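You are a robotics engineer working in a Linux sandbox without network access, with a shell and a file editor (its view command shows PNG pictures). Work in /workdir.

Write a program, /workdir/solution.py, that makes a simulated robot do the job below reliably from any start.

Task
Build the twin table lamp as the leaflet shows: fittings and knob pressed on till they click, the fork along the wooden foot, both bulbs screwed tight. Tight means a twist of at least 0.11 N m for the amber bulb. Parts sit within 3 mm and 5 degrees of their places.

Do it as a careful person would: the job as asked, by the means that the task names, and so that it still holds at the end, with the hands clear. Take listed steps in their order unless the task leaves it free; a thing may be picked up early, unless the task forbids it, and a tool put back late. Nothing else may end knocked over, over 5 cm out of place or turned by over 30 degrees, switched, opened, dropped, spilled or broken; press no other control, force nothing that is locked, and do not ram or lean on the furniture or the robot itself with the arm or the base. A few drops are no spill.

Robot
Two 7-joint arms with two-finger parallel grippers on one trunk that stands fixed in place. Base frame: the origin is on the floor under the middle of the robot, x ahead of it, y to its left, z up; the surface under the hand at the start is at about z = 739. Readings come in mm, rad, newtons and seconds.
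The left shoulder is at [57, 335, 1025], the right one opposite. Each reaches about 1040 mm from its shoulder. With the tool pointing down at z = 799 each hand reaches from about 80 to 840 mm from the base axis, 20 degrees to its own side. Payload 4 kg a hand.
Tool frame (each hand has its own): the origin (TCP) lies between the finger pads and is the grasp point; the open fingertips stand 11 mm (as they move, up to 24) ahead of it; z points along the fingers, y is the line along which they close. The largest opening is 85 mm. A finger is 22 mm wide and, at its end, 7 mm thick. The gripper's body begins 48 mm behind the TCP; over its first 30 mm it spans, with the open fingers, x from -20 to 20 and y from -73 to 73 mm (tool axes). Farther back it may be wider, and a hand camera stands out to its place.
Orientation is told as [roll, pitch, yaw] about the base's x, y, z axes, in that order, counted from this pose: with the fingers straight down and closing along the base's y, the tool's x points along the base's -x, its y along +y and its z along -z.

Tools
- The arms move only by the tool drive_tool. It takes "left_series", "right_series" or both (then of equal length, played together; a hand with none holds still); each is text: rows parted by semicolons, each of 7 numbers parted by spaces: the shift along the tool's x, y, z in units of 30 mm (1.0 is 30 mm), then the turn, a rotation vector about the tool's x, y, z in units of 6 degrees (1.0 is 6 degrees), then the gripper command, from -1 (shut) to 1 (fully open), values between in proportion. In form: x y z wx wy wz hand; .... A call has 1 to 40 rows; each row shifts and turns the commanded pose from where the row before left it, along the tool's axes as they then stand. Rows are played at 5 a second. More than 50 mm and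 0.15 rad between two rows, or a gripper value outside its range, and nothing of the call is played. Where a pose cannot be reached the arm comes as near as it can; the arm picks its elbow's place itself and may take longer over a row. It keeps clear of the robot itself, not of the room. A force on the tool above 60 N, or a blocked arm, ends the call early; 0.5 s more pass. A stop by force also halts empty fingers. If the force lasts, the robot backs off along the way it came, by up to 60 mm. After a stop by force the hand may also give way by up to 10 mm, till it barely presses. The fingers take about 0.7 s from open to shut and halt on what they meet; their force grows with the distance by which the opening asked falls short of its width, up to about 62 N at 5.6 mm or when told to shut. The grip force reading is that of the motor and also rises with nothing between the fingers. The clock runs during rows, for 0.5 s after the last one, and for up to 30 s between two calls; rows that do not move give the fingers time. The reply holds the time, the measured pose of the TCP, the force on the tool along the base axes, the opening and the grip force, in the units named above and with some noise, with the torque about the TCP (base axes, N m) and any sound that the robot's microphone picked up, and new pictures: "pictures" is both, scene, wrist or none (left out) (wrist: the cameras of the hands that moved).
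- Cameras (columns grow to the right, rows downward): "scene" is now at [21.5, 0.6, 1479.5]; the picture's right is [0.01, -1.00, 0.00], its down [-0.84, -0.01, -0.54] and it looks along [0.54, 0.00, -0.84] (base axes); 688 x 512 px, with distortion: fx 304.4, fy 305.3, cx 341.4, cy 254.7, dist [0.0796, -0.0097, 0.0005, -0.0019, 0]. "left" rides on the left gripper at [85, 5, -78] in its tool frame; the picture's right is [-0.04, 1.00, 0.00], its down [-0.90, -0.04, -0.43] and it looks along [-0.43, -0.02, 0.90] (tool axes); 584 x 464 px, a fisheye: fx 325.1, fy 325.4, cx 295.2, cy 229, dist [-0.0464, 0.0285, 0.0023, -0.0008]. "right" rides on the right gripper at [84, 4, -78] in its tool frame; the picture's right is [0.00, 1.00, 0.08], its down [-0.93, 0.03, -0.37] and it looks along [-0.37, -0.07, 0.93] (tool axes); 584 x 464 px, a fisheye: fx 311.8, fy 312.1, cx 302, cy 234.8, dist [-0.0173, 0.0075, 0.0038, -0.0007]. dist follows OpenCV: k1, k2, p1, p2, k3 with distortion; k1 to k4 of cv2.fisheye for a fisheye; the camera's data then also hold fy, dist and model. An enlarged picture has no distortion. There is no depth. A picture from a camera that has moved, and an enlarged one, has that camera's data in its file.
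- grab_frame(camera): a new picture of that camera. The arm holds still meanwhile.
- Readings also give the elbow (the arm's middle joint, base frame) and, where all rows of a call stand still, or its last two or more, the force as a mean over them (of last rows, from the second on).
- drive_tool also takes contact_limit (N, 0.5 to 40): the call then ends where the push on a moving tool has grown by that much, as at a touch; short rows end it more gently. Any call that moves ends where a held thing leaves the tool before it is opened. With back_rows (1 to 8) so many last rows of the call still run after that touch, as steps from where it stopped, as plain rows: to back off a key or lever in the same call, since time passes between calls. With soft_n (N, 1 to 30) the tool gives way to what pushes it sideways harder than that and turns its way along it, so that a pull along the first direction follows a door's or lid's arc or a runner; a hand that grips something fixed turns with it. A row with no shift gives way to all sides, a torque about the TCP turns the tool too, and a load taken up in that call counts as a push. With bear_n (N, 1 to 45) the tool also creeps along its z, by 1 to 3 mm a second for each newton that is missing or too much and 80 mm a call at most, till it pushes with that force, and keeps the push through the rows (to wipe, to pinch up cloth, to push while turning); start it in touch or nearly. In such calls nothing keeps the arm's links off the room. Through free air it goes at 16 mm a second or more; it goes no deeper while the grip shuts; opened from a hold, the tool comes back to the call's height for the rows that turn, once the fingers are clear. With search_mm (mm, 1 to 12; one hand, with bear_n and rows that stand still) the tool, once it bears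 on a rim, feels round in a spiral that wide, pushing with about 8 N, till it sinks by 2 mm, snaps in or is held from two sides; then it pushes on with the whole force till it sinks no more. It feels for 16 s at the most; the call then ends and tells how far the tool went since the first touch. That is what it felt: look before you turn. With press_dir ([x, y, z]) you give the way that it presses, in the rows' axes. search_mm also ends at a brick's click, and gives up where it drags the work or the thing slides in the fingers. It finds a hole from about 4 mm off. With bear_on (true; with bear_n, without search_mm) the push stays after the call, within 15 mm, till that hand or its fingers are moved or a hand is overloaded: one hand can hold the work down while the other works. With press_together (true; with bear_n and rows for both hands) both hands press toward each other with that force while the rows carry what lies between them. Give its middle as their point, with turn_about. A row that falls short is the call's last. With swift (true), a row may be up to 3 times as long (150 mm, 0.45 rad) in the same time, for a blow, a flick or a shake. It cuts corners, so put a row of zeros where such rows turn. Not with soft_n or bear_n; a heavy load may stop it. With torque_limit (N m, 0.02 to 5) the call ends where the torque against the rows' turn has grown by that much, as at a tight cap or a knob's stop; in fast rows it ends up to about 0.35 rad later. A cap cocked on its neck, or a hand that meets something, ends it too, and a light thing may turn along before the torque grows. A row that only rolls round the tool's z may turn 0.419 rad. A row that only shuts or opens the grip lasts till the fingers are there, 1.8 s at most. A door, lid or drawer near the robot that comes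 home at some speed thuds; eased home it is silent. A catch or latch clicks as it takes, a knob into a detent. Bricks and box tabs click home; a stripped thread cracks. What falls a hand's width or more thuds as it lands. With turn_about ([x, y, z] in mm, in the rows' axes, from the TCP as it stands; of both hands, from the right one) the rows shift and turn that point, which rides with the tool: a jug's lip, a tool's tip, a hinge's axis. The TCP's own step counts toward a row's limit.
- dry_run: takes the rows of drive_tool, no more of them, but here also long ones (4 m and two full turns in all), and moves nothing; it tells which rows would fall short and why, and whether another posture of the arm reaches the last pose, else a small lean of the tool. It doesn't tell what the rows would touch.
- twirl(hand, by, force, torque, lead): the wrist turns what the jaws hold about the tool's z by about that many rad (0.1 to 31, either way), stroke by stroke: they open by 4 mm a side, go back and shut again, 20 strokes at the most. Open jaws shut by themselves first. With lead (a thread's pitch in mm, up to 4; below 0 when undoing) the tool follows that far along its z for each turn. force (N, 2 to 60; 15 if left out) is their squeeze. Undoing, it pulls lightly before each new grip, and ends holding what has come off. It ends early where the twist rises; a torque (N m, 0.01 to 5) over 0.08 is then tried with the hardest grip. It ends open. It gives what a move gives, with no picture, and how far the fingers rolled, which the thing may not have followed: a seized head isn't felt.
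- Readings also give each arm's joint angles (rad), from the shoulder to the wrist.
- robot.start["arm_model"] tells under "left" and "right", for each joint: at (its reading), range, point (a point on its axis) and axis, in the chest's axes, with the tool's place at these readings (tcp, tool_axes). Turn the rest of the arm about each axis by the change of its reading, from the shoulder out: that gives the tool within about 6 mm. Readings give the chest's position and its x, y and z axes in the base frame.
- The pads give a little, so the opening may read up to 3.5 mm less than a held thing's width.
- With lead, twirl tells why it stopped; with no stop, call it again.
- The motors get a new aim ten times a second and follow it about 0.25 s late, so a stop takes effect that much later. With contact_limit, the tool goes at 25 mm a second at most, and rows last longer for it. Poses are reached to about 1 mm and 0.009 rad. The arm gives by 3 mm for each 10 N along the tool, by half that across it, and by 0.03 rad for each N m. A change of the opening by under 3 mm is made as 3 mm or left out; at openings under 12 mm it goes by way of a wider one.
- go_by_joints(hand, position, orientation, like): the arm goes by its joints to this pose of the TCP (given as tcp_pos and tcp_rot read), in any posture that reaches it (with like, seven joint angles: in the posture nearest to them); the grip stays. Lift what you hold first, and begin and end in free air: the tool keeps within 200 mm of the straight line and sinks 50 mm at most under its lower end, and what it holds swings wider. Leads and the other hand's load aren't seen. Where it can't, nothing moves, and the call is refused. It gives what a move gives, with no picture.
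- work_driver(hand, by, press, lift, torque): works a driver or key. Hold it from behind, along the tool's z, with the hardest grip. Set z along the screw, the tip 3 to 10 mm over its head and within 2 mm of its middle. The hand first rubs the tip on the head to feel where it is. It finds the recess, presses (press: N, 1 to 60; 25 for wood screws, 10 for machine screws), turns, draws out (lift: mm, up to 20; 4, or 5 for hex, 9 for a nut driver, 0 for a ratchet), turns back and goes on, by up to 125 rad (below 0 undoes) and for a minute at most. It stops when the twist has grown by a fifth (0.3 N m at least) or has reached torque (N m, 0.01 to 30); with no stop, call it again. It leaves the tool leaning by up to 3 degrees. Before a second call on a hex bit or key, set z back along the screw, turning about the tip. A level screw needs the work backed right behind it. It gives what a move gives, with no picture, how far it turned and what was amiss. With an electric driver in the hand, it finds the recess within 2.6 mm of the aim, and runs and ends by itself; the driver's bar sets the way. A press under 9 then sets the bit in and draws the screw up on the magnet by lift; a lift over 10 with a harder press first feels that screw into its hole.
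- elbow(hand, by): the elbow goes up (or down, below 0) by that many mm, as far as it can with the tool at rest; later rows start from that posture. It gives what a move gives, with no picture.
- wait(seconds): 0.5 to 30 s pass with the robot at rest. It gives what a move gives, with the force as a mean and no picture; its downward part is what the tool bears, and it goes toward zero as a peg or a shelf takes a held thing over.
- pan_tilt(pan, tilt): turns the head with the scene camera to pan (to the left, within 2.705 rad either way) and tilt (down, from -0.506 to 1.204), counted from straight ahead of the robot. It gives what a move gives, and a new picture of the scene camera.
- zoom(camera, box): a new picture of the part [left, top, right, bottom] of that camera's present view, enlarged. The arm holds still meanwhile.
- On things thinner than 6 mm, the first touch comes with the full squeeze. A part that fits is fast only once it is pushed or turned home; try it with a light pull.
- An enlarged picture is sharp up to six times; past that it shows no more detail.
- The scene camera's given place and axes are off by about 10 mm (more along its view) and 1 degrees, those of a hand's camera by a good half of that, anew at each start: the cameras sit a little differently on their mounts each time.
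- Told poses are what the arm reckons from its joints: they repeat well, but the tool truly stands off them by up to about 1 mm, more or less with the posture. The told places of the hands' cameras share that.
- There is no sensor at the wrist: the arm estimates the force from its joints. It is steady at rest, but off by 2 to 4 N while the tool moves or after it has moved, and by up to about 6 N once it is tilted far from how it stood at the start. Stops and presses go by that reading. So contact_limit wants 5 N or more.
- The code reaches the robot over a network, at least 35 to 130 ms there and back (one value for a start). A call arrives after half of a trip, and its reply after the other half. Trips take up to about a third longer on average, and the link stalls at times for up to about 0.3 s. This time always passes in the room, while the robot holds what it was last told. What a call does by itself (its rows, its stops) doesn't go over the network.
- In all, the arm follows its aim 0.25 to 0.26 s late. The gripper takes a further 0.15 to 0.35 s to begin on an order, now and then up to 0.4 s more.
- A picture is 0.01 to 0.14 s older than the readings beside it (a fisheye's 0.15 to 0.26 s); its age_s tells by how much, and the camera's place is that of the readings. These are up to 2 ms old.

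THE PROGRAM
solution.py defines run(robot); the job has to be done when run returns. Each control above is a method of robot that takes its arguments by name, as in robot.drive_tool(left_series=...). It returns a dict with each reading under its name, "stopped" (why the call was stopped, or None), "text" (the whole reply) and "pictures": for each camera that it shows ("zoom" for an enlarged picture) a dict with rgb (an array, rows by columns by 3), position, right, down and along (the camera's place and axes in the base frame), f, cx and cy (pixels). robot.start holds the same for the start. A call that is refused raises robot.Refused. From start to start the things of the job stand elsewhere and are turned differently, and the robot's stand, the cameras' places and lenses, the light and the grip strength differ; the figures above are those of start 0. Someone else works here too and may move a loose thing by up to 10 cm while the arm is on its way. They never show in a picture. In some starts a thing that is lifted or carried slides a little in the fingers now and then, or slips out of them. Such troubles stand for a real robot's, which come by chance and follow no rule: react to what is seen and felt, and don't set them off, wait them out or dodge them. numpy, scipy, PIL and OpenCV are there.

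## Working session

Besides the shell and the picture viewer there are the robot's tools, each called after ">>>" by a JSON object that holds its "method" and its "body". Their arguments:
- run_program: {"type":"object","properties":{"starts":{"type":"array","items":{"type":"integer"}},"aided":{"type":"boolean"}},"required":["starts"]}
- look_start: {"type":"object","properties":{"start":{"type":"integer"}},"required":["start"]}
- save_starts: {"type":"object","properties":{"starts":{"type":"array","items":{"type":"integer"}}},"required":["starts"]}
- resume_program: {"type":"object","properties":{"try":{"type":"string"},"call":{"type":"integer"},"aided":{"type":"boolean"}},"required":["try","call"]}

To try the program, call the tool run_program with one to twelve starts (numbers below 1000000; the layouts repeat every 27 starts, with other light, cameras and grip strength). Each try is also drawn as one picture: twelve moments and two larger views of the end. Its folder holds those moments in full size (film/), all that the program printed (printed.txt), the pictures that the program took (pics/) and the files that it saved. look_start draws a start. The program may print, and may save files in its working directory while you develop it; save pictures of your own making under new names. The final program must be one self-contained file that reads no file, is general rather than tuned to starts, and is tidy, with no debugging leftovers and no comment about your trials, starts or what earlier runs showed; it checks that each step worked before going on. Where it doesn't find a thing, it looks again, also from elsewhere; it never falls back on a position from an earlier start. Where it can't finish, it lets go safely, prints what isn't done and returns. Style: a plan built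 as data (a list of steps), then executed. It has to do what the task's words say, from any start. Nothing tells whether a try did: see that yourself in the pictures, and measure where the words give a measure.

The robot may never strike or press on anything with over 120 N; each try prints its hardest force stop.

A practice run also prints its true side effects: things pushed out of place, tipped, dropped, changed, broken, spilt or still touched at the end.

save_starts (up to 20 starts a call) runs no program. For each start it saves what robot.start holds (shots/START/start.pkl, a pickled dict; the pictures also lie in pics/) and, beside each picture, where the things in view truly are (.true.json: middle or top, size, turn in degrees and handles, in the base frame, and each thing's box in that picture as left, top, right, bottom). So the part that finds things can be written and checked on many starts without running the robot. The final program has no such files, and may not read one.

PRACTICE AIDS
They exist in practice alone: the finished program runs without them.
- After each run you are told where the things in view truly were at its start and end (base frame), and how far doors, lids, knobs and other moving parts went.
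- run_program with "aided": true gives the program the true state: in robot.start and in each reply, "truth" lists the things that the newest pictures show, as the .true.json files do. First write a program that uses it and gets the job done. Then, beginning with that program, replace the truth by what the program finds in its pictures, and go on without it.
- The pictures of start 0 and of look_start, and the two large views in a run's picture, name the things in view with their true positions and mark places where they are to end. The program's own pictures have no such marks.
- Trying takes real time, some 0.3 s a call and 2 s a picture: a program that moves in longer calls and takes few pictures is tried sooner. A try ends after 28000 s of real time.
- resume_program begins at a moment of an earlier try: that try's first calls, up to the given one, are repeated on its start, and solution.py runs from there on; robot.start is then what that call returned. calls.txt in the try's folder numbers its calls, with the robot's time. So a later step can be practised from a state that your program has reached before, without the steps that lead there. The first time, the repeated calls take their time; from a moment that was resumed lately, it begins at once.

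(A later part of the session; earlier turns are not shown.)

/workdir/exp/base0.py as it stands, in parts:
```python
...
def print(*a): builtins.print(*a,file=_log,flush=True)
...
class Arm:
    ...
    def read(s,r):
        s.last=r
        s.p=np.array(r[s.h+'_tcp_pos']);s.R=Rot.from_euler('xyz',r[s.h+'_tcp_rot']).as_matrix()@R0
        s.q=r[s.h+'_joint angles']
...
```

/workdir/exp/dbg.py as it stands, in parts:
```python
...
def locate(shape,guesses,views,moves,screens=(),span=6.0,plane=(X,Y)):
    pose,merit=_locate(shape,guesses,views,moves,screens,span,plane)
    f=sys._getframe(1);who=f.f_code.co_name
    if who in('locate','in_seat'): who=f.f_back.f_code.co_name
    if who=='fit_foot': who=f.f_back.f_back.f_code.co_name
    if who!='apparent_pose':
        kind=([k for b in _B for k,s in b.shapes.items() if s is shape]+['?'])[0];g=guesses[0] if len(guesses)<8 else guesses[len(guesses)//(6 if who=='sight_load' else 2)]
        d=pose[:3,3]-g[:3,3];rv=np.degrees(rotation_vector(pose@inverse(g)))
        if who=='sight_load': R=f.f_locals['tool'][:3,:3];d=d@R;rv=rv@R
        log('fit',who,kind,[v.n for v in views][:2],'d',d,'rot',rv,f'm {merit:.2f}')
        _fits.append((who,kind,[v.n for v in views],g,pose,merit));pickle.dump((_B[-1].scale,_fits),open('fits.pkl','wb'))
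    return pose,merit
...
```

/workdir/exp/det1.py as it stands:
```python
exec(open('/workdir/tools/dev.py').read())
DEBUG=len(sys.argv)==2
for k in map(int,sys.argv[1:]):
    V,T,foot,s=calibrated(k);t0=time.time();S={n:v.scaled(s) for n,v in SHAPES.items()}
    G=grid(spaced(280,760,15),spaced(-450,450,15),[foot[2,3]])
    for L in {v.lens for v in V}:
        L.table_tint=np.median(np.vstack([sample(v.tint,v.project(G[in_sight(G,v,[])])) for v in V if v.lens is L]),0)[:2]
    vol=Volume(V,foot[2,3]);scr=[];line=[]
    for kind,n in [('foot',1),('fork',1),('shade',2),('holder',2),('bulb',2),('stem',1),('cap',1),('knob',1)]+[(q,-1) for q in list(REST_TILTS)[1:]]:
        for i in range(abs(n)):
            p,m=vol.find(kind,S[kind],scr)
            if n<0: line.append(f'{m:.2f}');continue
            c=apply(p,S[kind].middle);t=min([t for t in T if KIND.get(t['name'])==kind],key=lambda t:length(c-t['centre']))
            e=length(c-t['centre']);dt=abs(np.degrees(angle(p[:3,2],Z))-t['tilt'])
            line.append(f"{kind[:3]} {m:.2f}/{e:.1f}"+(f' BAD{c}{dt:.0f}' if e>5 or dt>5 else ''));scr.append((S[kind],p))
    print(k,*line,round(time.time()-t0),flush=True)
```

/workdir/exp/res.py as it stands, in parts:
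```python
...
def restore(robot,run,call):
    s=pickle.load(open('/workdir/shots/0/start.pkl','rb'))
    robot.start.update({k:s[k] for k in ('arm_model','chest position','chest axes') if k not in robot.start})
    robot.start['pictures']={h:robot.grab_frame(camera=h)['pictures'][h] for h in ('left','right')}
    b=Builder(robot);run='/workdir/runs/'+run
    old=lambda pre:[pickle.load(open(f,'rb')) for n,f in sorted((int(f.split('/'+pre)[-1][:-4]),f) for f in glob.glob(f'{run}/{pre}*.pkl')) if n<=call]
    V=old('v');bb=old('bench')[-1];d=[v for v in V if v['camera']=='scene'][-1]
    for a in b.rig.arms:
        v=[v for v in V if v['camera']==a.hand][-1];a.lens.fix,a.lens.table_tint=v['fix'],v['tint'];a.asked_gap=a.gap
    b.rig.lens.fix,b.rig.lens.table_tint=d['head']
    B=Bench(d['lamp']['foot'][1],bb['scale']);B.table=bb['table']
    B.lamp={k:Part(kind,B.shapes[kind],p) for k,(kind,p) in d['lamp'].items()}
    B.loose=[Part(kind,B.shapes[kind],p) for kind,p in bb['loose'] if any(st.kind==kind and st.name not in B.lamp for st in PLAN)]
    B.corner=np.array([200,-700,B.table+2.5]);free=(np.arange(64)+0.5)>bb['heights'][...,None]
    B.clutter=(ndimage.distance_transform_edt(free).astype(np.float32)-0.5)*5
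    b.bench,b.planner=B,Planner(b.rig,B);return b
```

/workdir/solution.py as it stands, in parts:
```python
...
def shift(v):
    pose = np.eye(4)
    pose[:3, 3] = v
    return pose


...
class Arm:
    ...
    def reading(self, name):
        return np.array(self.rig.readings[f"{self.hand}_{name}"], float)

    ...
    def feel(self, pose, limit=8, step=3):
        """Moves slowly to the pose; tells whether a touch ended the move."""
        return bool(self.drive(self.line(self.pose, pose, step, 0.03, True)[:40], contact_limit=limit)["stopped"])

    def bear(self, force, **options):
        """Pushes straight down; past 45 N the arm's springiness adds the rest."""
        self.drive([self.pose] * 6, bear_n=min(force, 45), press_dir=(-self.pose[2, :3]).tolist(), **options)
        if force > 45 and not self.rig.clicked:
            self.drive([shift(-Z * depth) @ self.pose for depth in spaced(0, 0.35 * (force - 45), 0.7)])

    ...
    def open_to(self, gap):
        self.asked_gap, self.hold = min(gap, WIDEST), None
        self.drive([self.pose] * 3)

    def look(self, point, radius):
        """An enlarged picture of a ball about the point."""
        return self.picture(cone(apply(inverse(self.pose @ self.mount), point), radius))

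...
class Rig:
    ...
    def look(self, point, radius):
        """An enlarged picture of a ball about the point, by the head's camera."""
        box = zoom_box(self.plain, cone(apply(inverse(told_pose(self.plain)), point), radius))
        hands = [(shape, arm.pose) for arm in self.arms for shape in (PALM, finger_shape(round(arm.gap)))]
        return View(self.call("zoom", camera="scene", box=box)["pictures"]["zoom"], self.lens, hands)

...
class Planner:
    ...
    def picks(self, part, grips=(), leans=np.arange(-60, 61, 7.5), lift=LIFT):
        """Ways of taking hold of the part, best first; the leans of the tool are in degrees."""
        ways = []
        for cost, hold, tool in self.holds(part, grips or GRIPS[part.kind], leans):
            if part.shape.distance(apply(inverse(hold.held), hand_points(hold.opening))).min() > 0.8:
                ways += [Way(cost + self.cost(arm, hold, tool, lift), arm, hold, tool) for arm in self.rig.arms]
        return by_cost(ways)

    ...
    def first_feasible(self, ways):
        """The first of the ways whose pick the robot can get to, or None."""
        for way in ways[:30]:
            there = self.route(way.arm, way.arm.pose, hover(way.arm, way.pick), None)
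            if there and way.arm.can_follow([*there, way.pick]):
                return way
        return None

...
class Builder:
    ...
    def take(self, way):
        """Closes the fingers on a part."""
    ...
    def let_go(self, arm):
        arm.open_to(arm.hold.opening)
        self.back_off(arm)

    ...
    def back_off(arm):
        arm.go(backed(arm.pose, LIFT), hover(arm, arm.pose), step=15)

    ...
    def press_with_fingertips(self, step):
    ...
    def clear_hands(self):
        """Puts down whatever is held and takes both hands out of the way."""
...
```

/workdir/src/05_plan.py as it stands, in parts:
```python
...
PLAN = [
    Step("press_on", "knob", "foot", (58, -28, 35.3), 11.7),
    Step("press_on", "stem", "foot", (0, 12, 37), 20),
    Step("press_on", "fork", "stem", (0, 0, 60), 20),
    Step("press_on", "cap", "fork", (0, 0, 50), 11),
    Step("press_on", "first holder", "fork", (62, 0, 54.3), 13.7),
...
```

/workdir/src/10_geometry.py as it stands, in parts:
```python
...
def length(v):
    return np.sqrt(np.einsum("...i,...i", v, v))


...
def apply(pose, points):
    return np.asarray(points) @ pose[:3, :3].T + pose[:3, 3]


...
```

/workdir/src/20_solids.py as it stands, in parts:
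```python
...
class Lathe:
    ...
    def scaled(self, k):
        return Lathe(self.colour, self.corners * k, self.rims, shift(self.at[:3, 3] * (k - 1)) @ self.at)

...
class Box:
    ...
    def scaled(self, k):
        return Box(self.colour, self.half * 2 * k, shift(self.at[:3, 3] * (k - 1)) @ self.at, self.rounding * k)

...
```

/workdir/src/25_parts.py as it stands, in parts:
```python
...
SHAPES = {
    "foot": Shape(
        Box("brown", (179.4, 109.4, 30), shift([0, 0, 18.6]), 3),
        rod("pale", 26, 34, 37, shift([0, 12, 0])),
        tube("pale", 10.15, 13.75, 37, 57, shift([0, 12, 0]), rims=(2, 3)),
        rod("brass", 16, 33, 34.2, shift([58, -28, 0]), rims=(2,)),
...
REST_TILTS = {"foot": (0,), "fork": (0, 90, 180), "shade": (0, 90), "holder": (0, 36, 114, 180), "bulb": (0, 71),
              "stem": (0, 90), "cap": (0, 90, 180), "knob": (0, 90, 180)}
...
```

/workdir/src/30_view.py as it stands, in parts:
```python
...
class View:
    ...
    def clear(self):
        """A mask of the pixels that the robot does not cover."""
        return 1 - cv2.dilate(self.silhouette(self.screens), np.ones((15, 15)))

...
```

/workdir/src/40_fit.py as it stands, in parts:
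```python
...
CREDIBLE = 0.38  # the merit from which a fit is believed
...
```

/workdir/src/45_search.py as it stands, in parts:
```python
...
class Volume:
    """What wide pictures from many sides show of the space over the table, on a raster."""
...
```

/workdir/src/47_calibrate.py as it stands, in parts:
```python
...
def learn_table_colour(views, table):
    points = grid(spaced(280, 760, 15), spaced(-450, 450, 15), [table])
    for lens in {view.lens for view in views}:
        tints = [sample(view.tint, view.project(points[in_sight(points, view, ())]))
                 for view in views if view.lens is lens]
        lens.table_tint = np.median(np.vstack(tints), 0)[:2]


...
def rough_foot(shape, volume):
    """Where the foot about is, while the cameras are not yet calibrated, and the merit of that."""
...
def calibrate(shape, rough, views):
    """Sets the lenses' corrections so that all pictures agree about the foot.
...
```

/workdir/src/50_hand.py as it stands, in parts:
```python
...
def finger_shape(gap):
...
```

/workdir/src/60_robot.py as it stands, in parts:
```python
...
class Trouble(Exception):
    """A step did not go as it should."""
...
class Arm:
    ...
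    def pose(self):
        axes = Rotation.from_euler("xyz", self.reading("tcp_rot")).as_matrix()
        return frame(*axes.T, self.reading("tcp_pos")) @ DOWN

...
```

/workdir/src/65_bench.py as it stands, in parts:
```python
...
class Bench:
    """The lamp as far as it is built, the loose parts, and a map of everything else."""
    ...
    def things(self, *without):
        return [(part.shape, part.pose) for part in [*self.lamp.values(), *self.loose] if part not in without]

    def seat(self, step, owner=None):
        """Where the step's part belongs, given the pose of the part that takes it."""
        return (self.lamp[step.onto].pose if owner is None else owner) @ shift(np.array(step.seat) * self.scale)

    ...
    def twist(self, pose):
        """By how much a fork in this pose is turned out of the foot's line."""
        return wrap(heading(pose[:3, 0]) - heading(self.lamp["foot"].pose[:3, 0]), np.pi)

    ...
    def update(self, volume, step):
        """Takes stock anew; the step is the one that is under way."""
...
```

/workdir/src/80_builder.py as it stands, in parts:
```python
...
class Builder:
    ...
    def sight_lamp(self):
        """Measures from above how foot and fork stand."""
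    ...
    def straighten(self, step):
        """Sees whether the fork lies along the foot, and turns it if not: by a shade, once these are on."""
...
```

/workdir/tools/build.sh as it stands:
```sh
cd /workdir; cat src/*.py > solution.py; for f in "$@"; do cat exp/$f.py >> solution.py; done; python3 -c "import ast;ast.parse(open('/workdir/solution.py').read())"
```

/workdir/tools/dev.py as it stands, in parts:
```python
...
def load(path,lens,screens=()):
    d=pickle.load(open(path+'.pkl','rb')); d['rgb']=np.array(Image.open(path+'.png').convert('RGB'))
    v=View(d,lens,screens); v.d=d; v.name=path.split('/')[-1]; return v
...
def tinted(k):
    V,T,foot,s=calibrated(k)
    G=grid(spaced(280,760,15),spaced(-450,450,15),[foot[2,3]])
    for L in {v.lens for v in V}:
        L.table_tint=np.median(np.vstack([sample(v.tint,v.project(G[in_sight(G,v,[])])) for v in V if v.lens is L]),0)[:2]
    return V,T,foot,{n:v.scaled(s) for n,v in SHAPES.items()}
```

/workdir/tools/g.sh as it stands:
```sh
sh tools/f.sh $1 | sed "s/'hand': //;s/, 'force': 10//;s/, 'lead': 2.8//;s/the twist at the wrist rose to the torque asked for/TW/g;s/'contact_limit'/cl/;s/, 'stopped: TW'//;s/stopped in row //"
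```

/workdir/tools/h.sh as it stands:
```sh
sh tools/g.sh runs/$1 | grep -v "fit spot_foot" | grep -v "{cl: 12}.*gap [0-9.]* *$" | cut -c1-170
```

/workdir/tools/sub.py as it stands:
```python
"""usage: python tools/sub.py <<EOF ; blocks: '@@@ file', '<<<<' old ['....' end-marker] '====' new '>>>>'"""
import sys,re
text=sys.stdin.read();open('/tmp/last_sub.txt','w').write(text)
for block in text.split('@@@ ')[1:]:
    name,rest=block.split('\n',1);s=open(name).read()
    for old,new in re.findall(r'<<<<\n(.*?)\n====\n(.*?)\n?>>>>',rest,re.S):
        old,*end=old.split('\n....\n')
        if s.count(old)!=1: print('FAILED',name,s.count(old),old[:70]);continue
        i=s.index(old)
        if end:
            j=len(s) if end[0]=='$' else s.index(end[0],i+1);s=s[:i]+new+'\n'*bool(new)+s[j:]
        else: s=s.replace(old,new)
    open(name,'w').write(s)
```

```bash
cd /workdir && python tools/sub.py <<'EOF'
@@@ src/30_view.py
<<<<
# Ranges of redness and blueness (counted from the table's) and of brightness, all on a log scale.
....
class Lens:
====
# Ranges of redness, blueness and brightness, on a log scale and counted from the table's.
COLOURS = {
    "pale": [(0.05, 0.35), (-0.02, 0.38), (-0.75, 9)],
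    "black": [(0.04, 0.38), (-0.05, 0.38), (-9, -0.15)],
    "red": [(0.7, 9), (-0.5, 0.5), (-9, 9)],
    "amber": [(0.38, 0.8), (-9, -0.18), (-1.1, 9)],
    "brass": [(0.1, 0.6), (-9, -0.05), (-0.9, 9)],
    "brown": [(0.31, 0.68), (-0.25, 0.17), (-0.85, 0.2)],
}


>>>>
<<<<
        self.table_tint = np.zeros(2)
====
        self.table_tint = np.zeros(3)
>>>>
<<<<
        tint = self.tint - np.float32([*self.lens.table_tint, 0])
....
        return np.clip(0.5 + margin / 0.05, 0, 1)
====
        tint = self.tint - np.float32(self.lens.table_tint)
        if colour == "table":
            margin = np.minimum(0.03 + 0.2 * length(self.lens.table_tint[:2]) - length(tint[..., :2]), tint[..., 2] + 1)
        else:
            low, high = np.float32(COLOURS[colour]).T
            redness, *others = cv2.split(np.minimum(tint - low, high - tint))
            glare = self.rgb[..., 0] > 245
            margin = np.min([redness + np.float32(0.25) * glare, *others], 0)
>>>>
@@@ src/47_calibrate.py
<<<<
np.median(np.vstack(tints), 0)[:2]
====
np.median(np.vstack(tints), 0)
>>>>
EOF
sed -i 's/),0)\[:2\]/),0)/' exp/det1.py tools/dev.py
cat > exp/det2.py <<'EOF'
# replays the first survey of a run: rough foot, calibration, stock.  det2.py RUN[:gainL:gainR]
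exec(open('/workdir/tools/dev.py').read())
for a in sys.argv[1:]:
    run,*g=a.split(':');run='runs/'+run;g=dict(zip(('left','right'),map(float,g)))
    b=pickle.load(open(sorted(glob.glob(run+'/bench*.pkl'))[0],'rb'));L={'left':Lens(),'right':Lens()};V=[]
    for n in b['views']:
        p=pickle.load(open(f'{run}/v{n:03d}.pkl','rb'));v=load(f'{run}/v{n:03d}',L[p['camera']],[(finger_shape(round(p['gap'])),p['tool'])])
        v.rgb=np.clip(v.rgb*g.get(p['camera'],1.),0,255).astype(np.uint8);V.append(v)
    first=[v for v in V[:12] if abs(v.d['tool'][2,3]-1039)<4];t0=time.time();shape=SHAPES['foot'].scaled(.97)
    learn_table_colour(first,739.);rough,m=rough_foot(shape,Volume(first,739.));line=[a,f'rough {m:.2f}']
    f=m>CREDIBLE and calibrate(shape,rough,V)
    if f:
        B=Bench(f[0],.97*f[1]);vol=Volume(V,B.table);_f=vol.find;ms=[]
        def find(*a): p,m=_f(*a);ms.append(f'{a[0][:2]}{m:.2f}');return p,m
        vol.find=find;B.update(vol,PLAN[0])
        line+=[f'dfoot {length((f[0]-b["lamp"]["foot"][1])[:3,3]):.1f}',*ms,'off',*[f'{min(length(p.middle-apply(q,p.shape.middle)) for k,q in b["loose"] if k==p.kind):.0f}' for p in B.loose],'clutter',int(((B.clutter<0).sum(2)[:110]>0).sum()),int((b['heights'][:110]>0).sum())]
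        ms.clear()
        for k in list(REST_TILTS)[1:]: find(k,B.shapes[k],B.things())
        line+=['false',*ms]
    print(*line,flush=True)
EOF
export OMP_NUM_THREADS=1; (for r in 028_start83 028_start34:1.6:1.5 028_start86:0.6:0.65 028_start89:1.7:0.7; do python exp/det2.py $r; done) & (for r in 023_start37 024_start55 028_start56:0.8:0.8 028_start84:1.55:1.55; do python exp/det2.py $r; done); wait
```

```text
028_start83 rough 0.72 dfoot 0.7 fo0.59 sh0.75 sh0.72 ho0.66 ho0.64 bu0.62 bu0.44 st0.85 ca0.55 kn0.57 off 1 0 0 0 1 0 317 0 0 2 clutter 6014 5985 false fo0.20 sh0.32 ho0.25 bu0.30 st0.29 ca0.28 kn0.30
023_start37 rough 0.87 dfoot 0.2 fo0.81 sh0.88 sh0.84 ho0.74 ho0.70 bu0.69 bu0.43 st0.81 ca0.54 kn0.82 off 0 0 0 0 0 0 21 0 0 0 clutter 5032 5045 false fo0.23 sh0.23 ho0.31 bu0.40 st0.36 ca0.00 kn0.31
028_start34:1.6:1.5 rough 0.87 dfoot 0.1 fo0.77 sh0.78 sh0.68 ho0.61 ho0.57 bu0.73 bu0.55 st0.78 ca0.70 kn0.86 off 0 0 0 0 0 0 1 0 0 0 clutter 3252 2915 false fo0.12 sh0.40 ho0.24 bu0.00 st0.30 ca0.27 kn0.31
024_start55 rough 0.80 dfoot 0.5 fo0.76 sh0.80 sh0.64 ho0.72 ho0.66 bu0.67 bu0.60 st0.85 ca0.54 kn0.74 off 0 0 0 0 0 1 0 0 0 0 clutter 6141 6115 false fo0.22 sh0.29 ho0.26 bu0.16 st0.33 ca0.32 kn0.32
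028_start86:0.6:0.65 rough 0.86 dfoot 0.1 fo0.81 sh0.91 sh0.84 ho0.63 ho0.58 bu0.74 bu0.73 st0.91 ca0.72 kn0.89 off 0 0 0 0 0 0 0 0 0 0 clutter 6045 6045 false fo0.15 sh0.29 ho0.21 bu0.00 st0.37 ca0.30 kn0.34
028_start56:0.8:0.8 rough 0.75 dfoot 0.2 fo0.67 sh0.71 sh0.70 ho0.61 ho0.59 bu0.64 bu0.48 st0.68 ca0.40 kn0.51 off 2 0 0 0 0 0 0 0 2 1 clutter 6220 6246 false fo0.26 sh0.29 ho0.24 bu0.33 st0.31 ca0.24 kn0.34
028_start89:1.7:0.7 rough 0.82 dfoot 0.7 fo0.66 sh0.75 sh0.64 ho0.68 ho0.62 bu0.68 bu0.60 st0.78 ca0.52 kn0.56 off 0 0 0 0 0 0 0 1 0 0 clutter 4806 4605 false fo0.21 sh0.19 ho0.27 bu0.18 st0.27 ca0.25 kn0.26
028_start84:1.55:1.55 rough 0.81 dfoot 0.2 fo0.74 sh0.78 sh0.76 ho0.74 ho0.69 bu0.75 bu0.70 st0.73 ca0.60 kn0.77 off 0 0 0 0 0 0 1 0 0 0 clutter 4722 4655 false fo0.18 sh0.29 ho0.26 bu0.00 st0.39 ca0.00 kn0.32
```

```bash
cd /workdir && grep "found bulb" runs/0[12]*/log.txt | awk '$NF<0.56' | cut -c6-; grep -h "^found" runs/02[0-8]*/log.txt | awk '{k=$2;m=$NF;if(!(k in mn)||m<mn[k])mn[k]=m;s[k]+=m;n[k]++}END{for(k in s)print k,mn[k],s[k]/n[k]}'; sh tools/h.sh 028_start89 | awk '/STEP press_on first holder/,/STEP press_on second holder/' | head -12; for s in 34 56 84 86 89; do sh tools/h.sh 028_start$s | awk '/STEP press_on fork/,/STEP press_on cap/' | grep "sight_load\|follow\|way" | tail -5; done
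```

```text
019_start29/log.txt:found bulb [780.7 -237.4 750.3] 71 0.55
019_start29/log.txt:found bulb [780.5 -235.4 750.9] 71 0.55
019_start33/log.txt:found bulb [412.5 -12.4 752.9] 71 0.52
023_start37/log.txt:found bulb [780.7 -239.3 748.8] 71 0.54
023_start60/log.txt:found bulb [740.3 -240.1 754.4] 71 0.55
024_start56/log.txt:found bulb [779.6 -248.8 743.8] 71 0.37
028_start34/log.txt:found bulb [704.5 -234. 746. ] 71 0.54
028_start56/log.txt:found bulb [780.2 -237.4 749.5] 71 0.49
028_start83/log.txt:found bulb [785.9 -234.3 744.2] 71 0.25
028_start83/log.txt:found bulb [781.2 -238.9 748. ] 71 0.55
028_start83/log.txt:found bulb [678.1 66.9 749.1] 71 0.44
028_start83/log.txt:found bulb [377.4 -129.4 746.7] 71 0.48
028_start83/log.txt:found bulb [375.6 -127.9 746.9] 71 0.48
028_start83/log.txt:found bulb [377.7 -128.9 746.5] 71 0.49
cap 0.42 0.592593
foot 0.30 0.3925
bulb 0.25 0.637391
knob 0.44 0.736087
holder 0.51 0.632807
stem 0.59 0.78087
shade 0.26 0.717604
fork 0.57 0.744783
STEP press_on first holder call 219 cpu 61
way 591 right cost 0.6 width 27 lean 0 0 [462.5 -106.7 790.9] [588. -9.2 937.5]
fit sight holder [227] d [0.1 -0.5 -0.1] rot [0. 0. 0.] m 0.78
fit sight holder [229] d [3. 6.2 -0. ] rot [0. 0. 0.] m 0.01
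TROUBLE the holder is not where it was
fit fit foot [264, 283] d [0.9 -0. 0. ] rot [0. 0. 0.] m 0.60
fit follow ? [264, 277] d [-0.3 0.6 0. ] rot [0. 0. 0.1] m 0.69
fit update holder [283, 266] d [-1.9 3.7 10.8] rot [0.6 0.7 -0. ] m 0.13
way 569 right cost 0.6 width 27 lean 0 0 [471.4 -46.8 790.9] [588.8 -8.6 937.5]
fit sight holder [295] d [0.9 -0.8 -0.1] rot [0. 0. -0.] m 0.76
fit sight holder [297] d [-0. 0.1 -0.1] rot [0. 0. -0.] m 0.79
 #298 r {cl: 8} t 569.0 [472.4 -47.9 791.6] F [-0.6 -1.2 3.9] gap 39.3 
fit sight_load fork [153] d [0.4 -0.1 -0.1] rot [1.2 0.3 -8.5] m 0.69
fit sight_load fork [157] d [-0.2 0.1 0.2] rot [1.1 -0. -8.6] m 0.69
fit sight_load fork [159] d [0.1 -0.4 0.1] rot [1.1 -0. -8.5] m 0.68
fit follow ? [169] d [0.6 0.1 0. ] rot [0. 0. -0.] m 0.88
fit follow ? [169] d [-0.5 -0.4 0. ] rot [0. 0. 0.] m 0.80
fit sight_load fork [142] d [-0.3 -0.1 -0.3] rot [3.4 0. -7.9] m 0.66
fit sight_load fork [146] d [-0.1 -0.1 0.3] rot [3.4 0. -7.9] m 0.68
fit sight_load fork [148] d [0. 0.1 -0.2] rot [3.3 0.1 -7.8] m 0.68
fit follow ? [157] d [-0.5 0.4 0. ] rot [0. 0. -0.] m 0.85
fit follow ? [157] d [0.4 -0.4 0. ] rot [0. 0. -0.2] m 0.81
fit sight_load fork [125] d [-0.3 0.4 -0.1] rot [2.3 -0.1 -8.3] m 0.74
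fit sight_load fork [128] d [-0.4 -0.2 0.1] rot [2.3 -0.1 -8.3] m 0.72
fit sight_load fork [131] d [0.5 -0.2 -0. ] rot [2.2 0.3 -8.3] m 0.72
fit sight_load fork [135] d [-0.2 -0.2 -0.2] rot [2.2 0. -8.3] m 0.73
fit sight_load fork [137] d [-0.2 0.1 0.2] rot [2.2 -0. -8.3] m 0.75
fit sight_load fork [154] d [-0.2 0.1 -0.1] rot [2.3 0.3 -8.4] m 0.83
fit sight_load fork [158] d [0.2 -0.4 0.2] rot [2.2 0.1 -8.3] m 0.83
fit sight_load fork [160] d [0.3 -0.2 -0.1] rot [2.2 0.2 -8.3] m 0.82
fit follow ? [169] d [0.9 -0.3 0. ] rot [0. 0. -0.] m 0.89
fit follow ? [169] d [0.8 -0.5 0. ] rot [0. 0. 0.1] m 0.84
fit sight_load fork [152] d [0.3 -0.4 0.2] rot [2.3 0.3 -8.3] m 0.68
fit sight_load fork [156] d [-0. 0. 0.1] rot [2.3 0. -8.3] m 0.70
fit sight_load fork [158] d [-0.5 0.1 -0. ] rot [2.3 -0.7 -8.2] m 0.68
fit follow ? [167] d [-0.1 -0.1 0. ] rot [0. 0. 0.] m 0.85
fit follow ? [167] d [-0.9 0.9 0. ] rot [0. 0. -0.3] m 0.78
```

```bash
cd /workdir && sed -i "s|guesses\[len(guesses)//(6 if who=='sight_load' else 2)\]|guesses[len(guesses)//(6 if who=='sight_load' and len(guesses)>20 else 2)]|" exp/dbg.py && sed -i "s/a.lens.fix,a.lens.table_tint=v\['fix'\],v\['tint'\]/a.lens.fix,a.lens.table_tint=v['fix'],np.r_[v['tint'],4.8][:3]/; s/b.rig.lens.fix,b.rig.lens.table_tint=d\['head'\]/b.rig.lens.fix,b.rig.lens.table_tint=d['head'][0],np.r_[d['head'][1],4.8][:3]/" exp/res.py && cat > exp/e14.py <<'EOF'
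def run(robot):
    b=restore(robot,'028_start56',212);B=b.bench;P=b.planner
    def tr(s):
        r=robot.grab_frame(camera='left')
        print(s,[(t['name'][-4:],t['centre'],t['tilt']) for t in r['truth'] if t['name'][-4:] in(' cap','fork')],b.rig.clicked)
    a=b.rig.arms[0];a.asked_gap=0;tr('start')
    a.feel(shift(-Z*22.6)@a.pose,limit=6);tr('touch')
    for f in (14,22,1): a.bear(f);tr(f)
    a.open_to(37);tr('open');b.back_off(a);tr('back')
    b.rig.clicked=False
    b.press_with_fingertips(PLAN[3]);tr('pressed');b.clear_hands()
EOF
cat > exp/e15.py <<'EOF'
def run(robot):
    b=restore(robot,'028_start56',212);B=b.bench;P=b.planner
    def tr(s):
        r=robot.grab_frame(camera='left')
        print(s,[(t['name'][-4:],t['centre'],t['tilt']) for t in r['truth'] if t['name'][-4:] in(' cap','fork')],b.rig.clicked)
    tr('start')
    b.press_with_fingertips(PLAN[3]);tr('pressed');b.clear_hands()
EOF
grep -n "spot_foot" runs/028_start56/log.txt | awk -F'[][]' '{printf "%s ",$2}' | cut -c1-200; sh tools/build.sh dbg; cat exp/res.py exp/e15.py >> solution.py
```

```text
63 63 82 82 108 123 149 149 165 173 175 194 204 206 224 237 245 247 247 259 269 284 295 297 308 308 310 310 312 312 320 320 322 322 340 350 352 354 365 383 385 387 398 400 402 404 413 413 415 415 417 
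```

```bash
cd /workdir && sed -i "s/'028_start56',212/'028_start56',206/" exp/e15.py; sh tools/build.sh dbg; cat exp/res.py exp/e15.py >> solution.py
```

```text
(no output)
```

>>> {"method": "resume_program", "body": {"try": "028_start56", "call": 200, "aided": true}}

```text
start 56: the program ran to its end; ended at 393 s after 20 calls; force stops 0; side effects: none; picture: runs/032_start56/film.png
truly, at the start (base frame, mm): wooden lamp foot middle [598.0, 7.0, 761.0], turned -87.0 degrees; drilled pipe shade middle [753.0, 242.0, 767.0], turned -80.0 degrees; drilled pipe shade middle [565.0, 219.0, 767.0], turned 50.0 degrees; black dimmer knob middle [519.0, -300.0, 743.0], turned 56.0 degrees; white stem pipe middle [479.0, 116.0, 772.0], turned -108.0 degrees; grey pipe fork middle [777.0, 58.0, 785.0], turned -149.0 degrees; red end cap middle [625.0, 208.0, 744.0], turned 3.0 degrees; black lamp holder middle [472.0, -27.0, 757.0], turned -61.0 degrees; amber bulb middle [780.0, -238.0, 748.0], turned 170.0 degrees; black lamp holder middle [528.0, -166.0, 757.0], turned 7.0 degrees; amber bulb middle [680.0, 64.0, 748.0], turned 118.0 degrees; blue gland nut middle [523.0, 339.0, 758.0], turned -118.0 degrees; opal bulb middle [612.0, 291.0, 765.0], turned -118.0 degrees; white cable gland middle [566.0, 316.0, 754.0], turned -118.0 degrees; drilled parts block middle [566.0, 316.0, 745.0], turned -118.0 degrees; cream lamp holder middle [561.0, 413.0, 753.0], turned -95.0 degrees
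truly, at the end (base frame, mm): wooden lamp foot middle [598.0, 6.0, 761.0], turned -87.0 degrees; drilled pipe shade middle [753.0, 242.0, 767.0], turned -80.0 degrees; drilled pipe shade middle [565.0, 219.0, 767.0], turned 50.0 degrees; black dimmer knob middle [574.0, -49.0, 775.0], turned 86.0 degrees; white stem pipe middle [609.0, 7.0, 807.0], turned -108.0 degrees; grey pipe fork middle [609.0, 7.0, 858.0], turned -88.0 degrees; red end cap middle [609.0, 7.0, 884.0], turned 78.0 degrees; black lamp holder middle [472.0, -27.0, 757.0], turned -61.0 degrees; amber bulb middle [780.0, -238.0, 748.0], turned 170.0 degrees; black lamp holder middle [528.0, -166.0, 757.0], turned 7.0 degrees; amber bulb middle [680.0, 64.0, 748.0], turned 118.0 degrees; cream lamp holder middle [561.0, 413.0, 753.0], turned -95.0 degrees; black lamp body middle [665.0, 716.0, 791.0], turned -53.0 degrees; blue gland nut middle [523.0, 339.0, 758.0], turned -118.0 degrees; slim shade jar middle [724.0, 454.0, 781.0], turned -147.0 degrees; silver reflector cone middle [658.0, 409.0, 751.0], turned 87.0 degrees
start [('fork', [609.0, 7.0, 858.0], 0), (' cap', [609.0, 7.0, 884.0], 0)] False
pressed [('fork', [609.0, 7.0, 858.0], 0), (' cap', [609.0, 7.0, 884.0], 0)] False
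```

```bash
cd /workdir && cat > exp/e15.py <<'EOF'
def run(robot):
    b=restore(robot,'028_start56',206);B=b.bench;P=b.planner
    def tr(s):
        r=robot.grab_frame(camera='scene')
        print(s,[(t['name'][-4:],t['centre'],t['tilt']) for t in r['truth'] if t['name'][-4:] in(' cap','fork','foot')],b.rig.clicked,[(a.position,a.reading('ft_force')) for a in b.rig.arms if a.hold])
    b.clear_hands();tr('start')
    b.rig.look(B.lamp['cap'].middle,40)
    w=P.first_feasible(P.picks(B.lamp['cap']));b.take(w);a=w.arm;s=a.pose;tr('took')
    for z in (1.5,3,5): a.feel(shift(Z*z)@s,limit=25);tr(z)
    a.feel(shift(Z*5-X*45)@s,limit=25);tr('slid')
    a.feel(shift(-X*45)@s,limit=25);tr('down')
    b.let_go(a);tr('end');b.clear_hands()
EOF
sh tools/build.sh dbg; cat exp/res.py exp/e15.py >> solution.py
```

```text
(no output)
```

>>> {"method": "resume_program", "body": {"try": "028_start56", "call": 200, "aided": true}}

```text
start 56: the program ran to its end; ended at 395 s after 28 calls; force stops 0; side effects: none; picture: runs/033_start56/film.png
truly, at the start (base frame, mm): wooden lamp foot middle [598.0, 7.0, 761.0], turned -87.0 degrees; drilled pipe shade middle [753.0, 242.0, 767.0], turned -80.0 degrees; drilled pipe shade middle [565.0, 219.0, 767.0], turned 50.0 degrees; black dimmer knob middle [519.0, -300.0, 743.0], turned 56.0 degrees; white stem pipe middle [479.0, 116.0, 772.0], turned -108.0 degrees; grey pipe fork middle [777.0, 58.0, 785.0], turned -149.0 degrees; red end cap middle [625.0, 208.0, 744.0], turned 3.0 degrees; black lamp holder middle [472.0, -27.0, 757.0], turned -61.0 degrees; amber bulb middle [780.0, -238.0, 748.0], turned 170.0 degrees; black lamp holder middle [528.0, -166.0, 757.0], turned 7.0 degrees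; amber bulb middle [680.0, 64.0, 748.0], turned 118.0 degrees; blue gland nut middle [523.0, 339.0, 758.0], turned -118.0 degrees; opal bulb middle [612.0, 291.0, 765.0], turned -118.0 degrees; white cable gland middle [566.0, 316.0, 754.0], turned -118.0 degrees; drilled parts block middle [566.0, 316.0, 745.0], turned -118.0 degrees; cream lamp holder middle [561.0, 413.0, 753.0], turned -95.0 degrees
truly, at the end (base frame, mm): wooden lamp foot middle [554.0, 6.0, 761.0], turned -87.0 degrees; drilled pipe shade middle [753.0, 242.0, 767.0], turned -80.0 degrees; drilled pipe shade middle [565.0, 219.0, 767.0], turned 50.0 degrees; black dimmer knob middle [530.0, -49.0, 775.0], turned 86.0 degrees; white stem pipe middle [565.0, 7.0, 807.0], turned -108.0 degrees; grey pipe fork middle [565.0, 7.0, 858.0], turned -88.0 degrees; red end cap middle [565.0, 7.0, 884.0], turned 78.0 degrees; black lamp holder middle [472.0, -27.0, 757.0], turned -61.0 degrees; amber bulb middle [780.0, -238.0, 748.0], turned 170.0 degrees; black lamp holder middle [528.0, -166.0, 757.0], turned 7.0 degrees; amber bulb middle [680.0, 64.0, 748.0], turned 118.0 degrees; cream lamp holder middle [561.0, 413.0, 753.0], turned -95.0 degrees; black lamp body middle [665.0, 716.0, 791.0], turned -53.0 degrees; blue gland nut middle [523.0, 339.0, 758.0], turned -118.0 degrees; slim shade jar middle [724.0, 454.0, 781.0], turned -147.0 degrees; silver reflector cone middle [658.0, 409.0, 751.0], turned 87.0 degrees
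start [('foot', [598.0, 6.0, 761.0], 0), ('fork', [609.0, 7.0, 858.0], 0), (' cap', [609.0, 7.0, 884.0], 0)] False []
took [('foot', [598.0, 6.0, 761.0], 0), ('fork', [609.0, 7.0, 858.0], 0), (' cap', [610.0, 7.0, 884.0], 0)] False [(array([609.3,   5.1, 901.3]), array([-2.7,  0.4,  0.2]))]
1.5 [('foot', [598.0, 6.0, 761.0], 0), ('fork', [609.0, 7.0, 858.0], 0), (' cap', [610.0, 7.0, 884.0], 0)] False [(array([609.2,   5.4, 900.9]), array([-2.1, -0.1, -4.3]))]
3 [('foot', [600.0, 5.0, 764.0], 0), ('fork', [611.0, 6.0, 861.0], 0), (' cap', [611.0, 6.0, 887.0], 0)] False [(array([610.1,   4.3, 904.2]), array([-0.6,  0.3, -8.7]))]
5 [('foot', [599.0, 7.0, 765.0], 0), ('fork', [609.0, 7.0, 862.0], 0), (' cap', [610.0, 7.0, 888.0], 0)] False [(array([609. ,   5.9, 905.6]), array([-0.4, -1.4, -7.9]))]
slid [('foot', [554.0, 6.0, 770.0], 0), ('fork', [565.0, 7.0, 866.0], 0), (' cap', [565.0, 7.0, 893.0], 0)] False [(array([564.5,   5.3, 909.9]), array([ 0.6, -1.1, -7.9]))]
down [('foot', [553.0, 6.0, 761.0], 0), ('fork', [565.0, 7.0, 858.0], 0), (' cap', [565.0, 7.0, 884.0], 0)] False [(array([564.4,   5. , 901. ]), array([ 0.3, -0.4, -5.7]))]
end [('foot', [554.0, 6.0, 761.0], 0), ('fork', [565.0, 7.0, 858.0], 0), (' cap', [565.0, 7.0, 884.0], 0)] False []
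```

```bash
cd /workdir && grep -h "out of reach, appr" runs/02[0-8]*/log.txt | cut -c1-330; python tools/sub.py <<'EOF'
@@@ src/80_builder.py
<<<<
ATTEMPTS = 6
====
ATTEMPTS = 8
>>>>
<<<<
        self.tight = False  # whether the present bulb has been tightened
====
        self.watchful = False  # whether the head's camera can make out the foot
        self.tight = False     # whether the present bulb has been tightened
>>>>
<<<<
        if merit > CREDIBLE and length((pose - foot.pose)[:3, 3]) > 6:
====
        if self.watchful and merit > CREDIBLE and length((pose - foot.pose)[:3, 3]) > 6:
>>>>
<<<<
        if merit < CREDIBLE:
            raise Trouble("the head does not see the foot")
        view.lens.fix = inverse(view.told) @ foot.pose @ inverse(seen) @ view.pose
====
        view.lens.fix = inverse(view.told) @ foot.pose @ inverse(seen) @ view.pose
        self.watchful = merit > CREDIBLE
>>>>
<<<<
        middle = self.bench.lamp["fork"].middle
        arm = min(
====
        self.clear_hands()
        middle = self.bench.lamp["fork"].middle
        arm = min(
>>>>
<<<<
        if not self.rig.clicked and step.kind == "fork":
            self.straighten(step)
        if not self.rig.clicked:
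            self.press_with_fingertips(step)
        self.bench.lamp[step.name].pose[2, 3] = self.bench.seat(step)[2, 3]
====
        part = self.bench.lamp[step.name]
        if not self.rig.clicked:
            if step.kind == "fork" and abs(self.bench.twist(part.pose)) > np.radians(1.5):
                self.straighten(step)
            self.press_with_fingertips(step)
        part.pose[2, 3] = self.bench.seat(step)[2, 3]
>>>>
<<<<
        self.clear_hands()
        self.sight_lamp()
        if not self.tight:
====
            self.sight_lamp()
        if not self.tight:
>>>>
EOF
sh tools/build.sh dbg
```

```text
 #702 l t 1413.0 [347.9 -97.1 1002.5] F [-0.5 -1.8 1.3] gap 45.9 J [1.8 1.1 1.8 1.3 -0.9 1.7 -0.9] ["left hand out of reach, approached as far as the arm can: row 8 (row 8: the arm would meet the robot's body; short by 28.0 mm and 0.035 rad)"]
```

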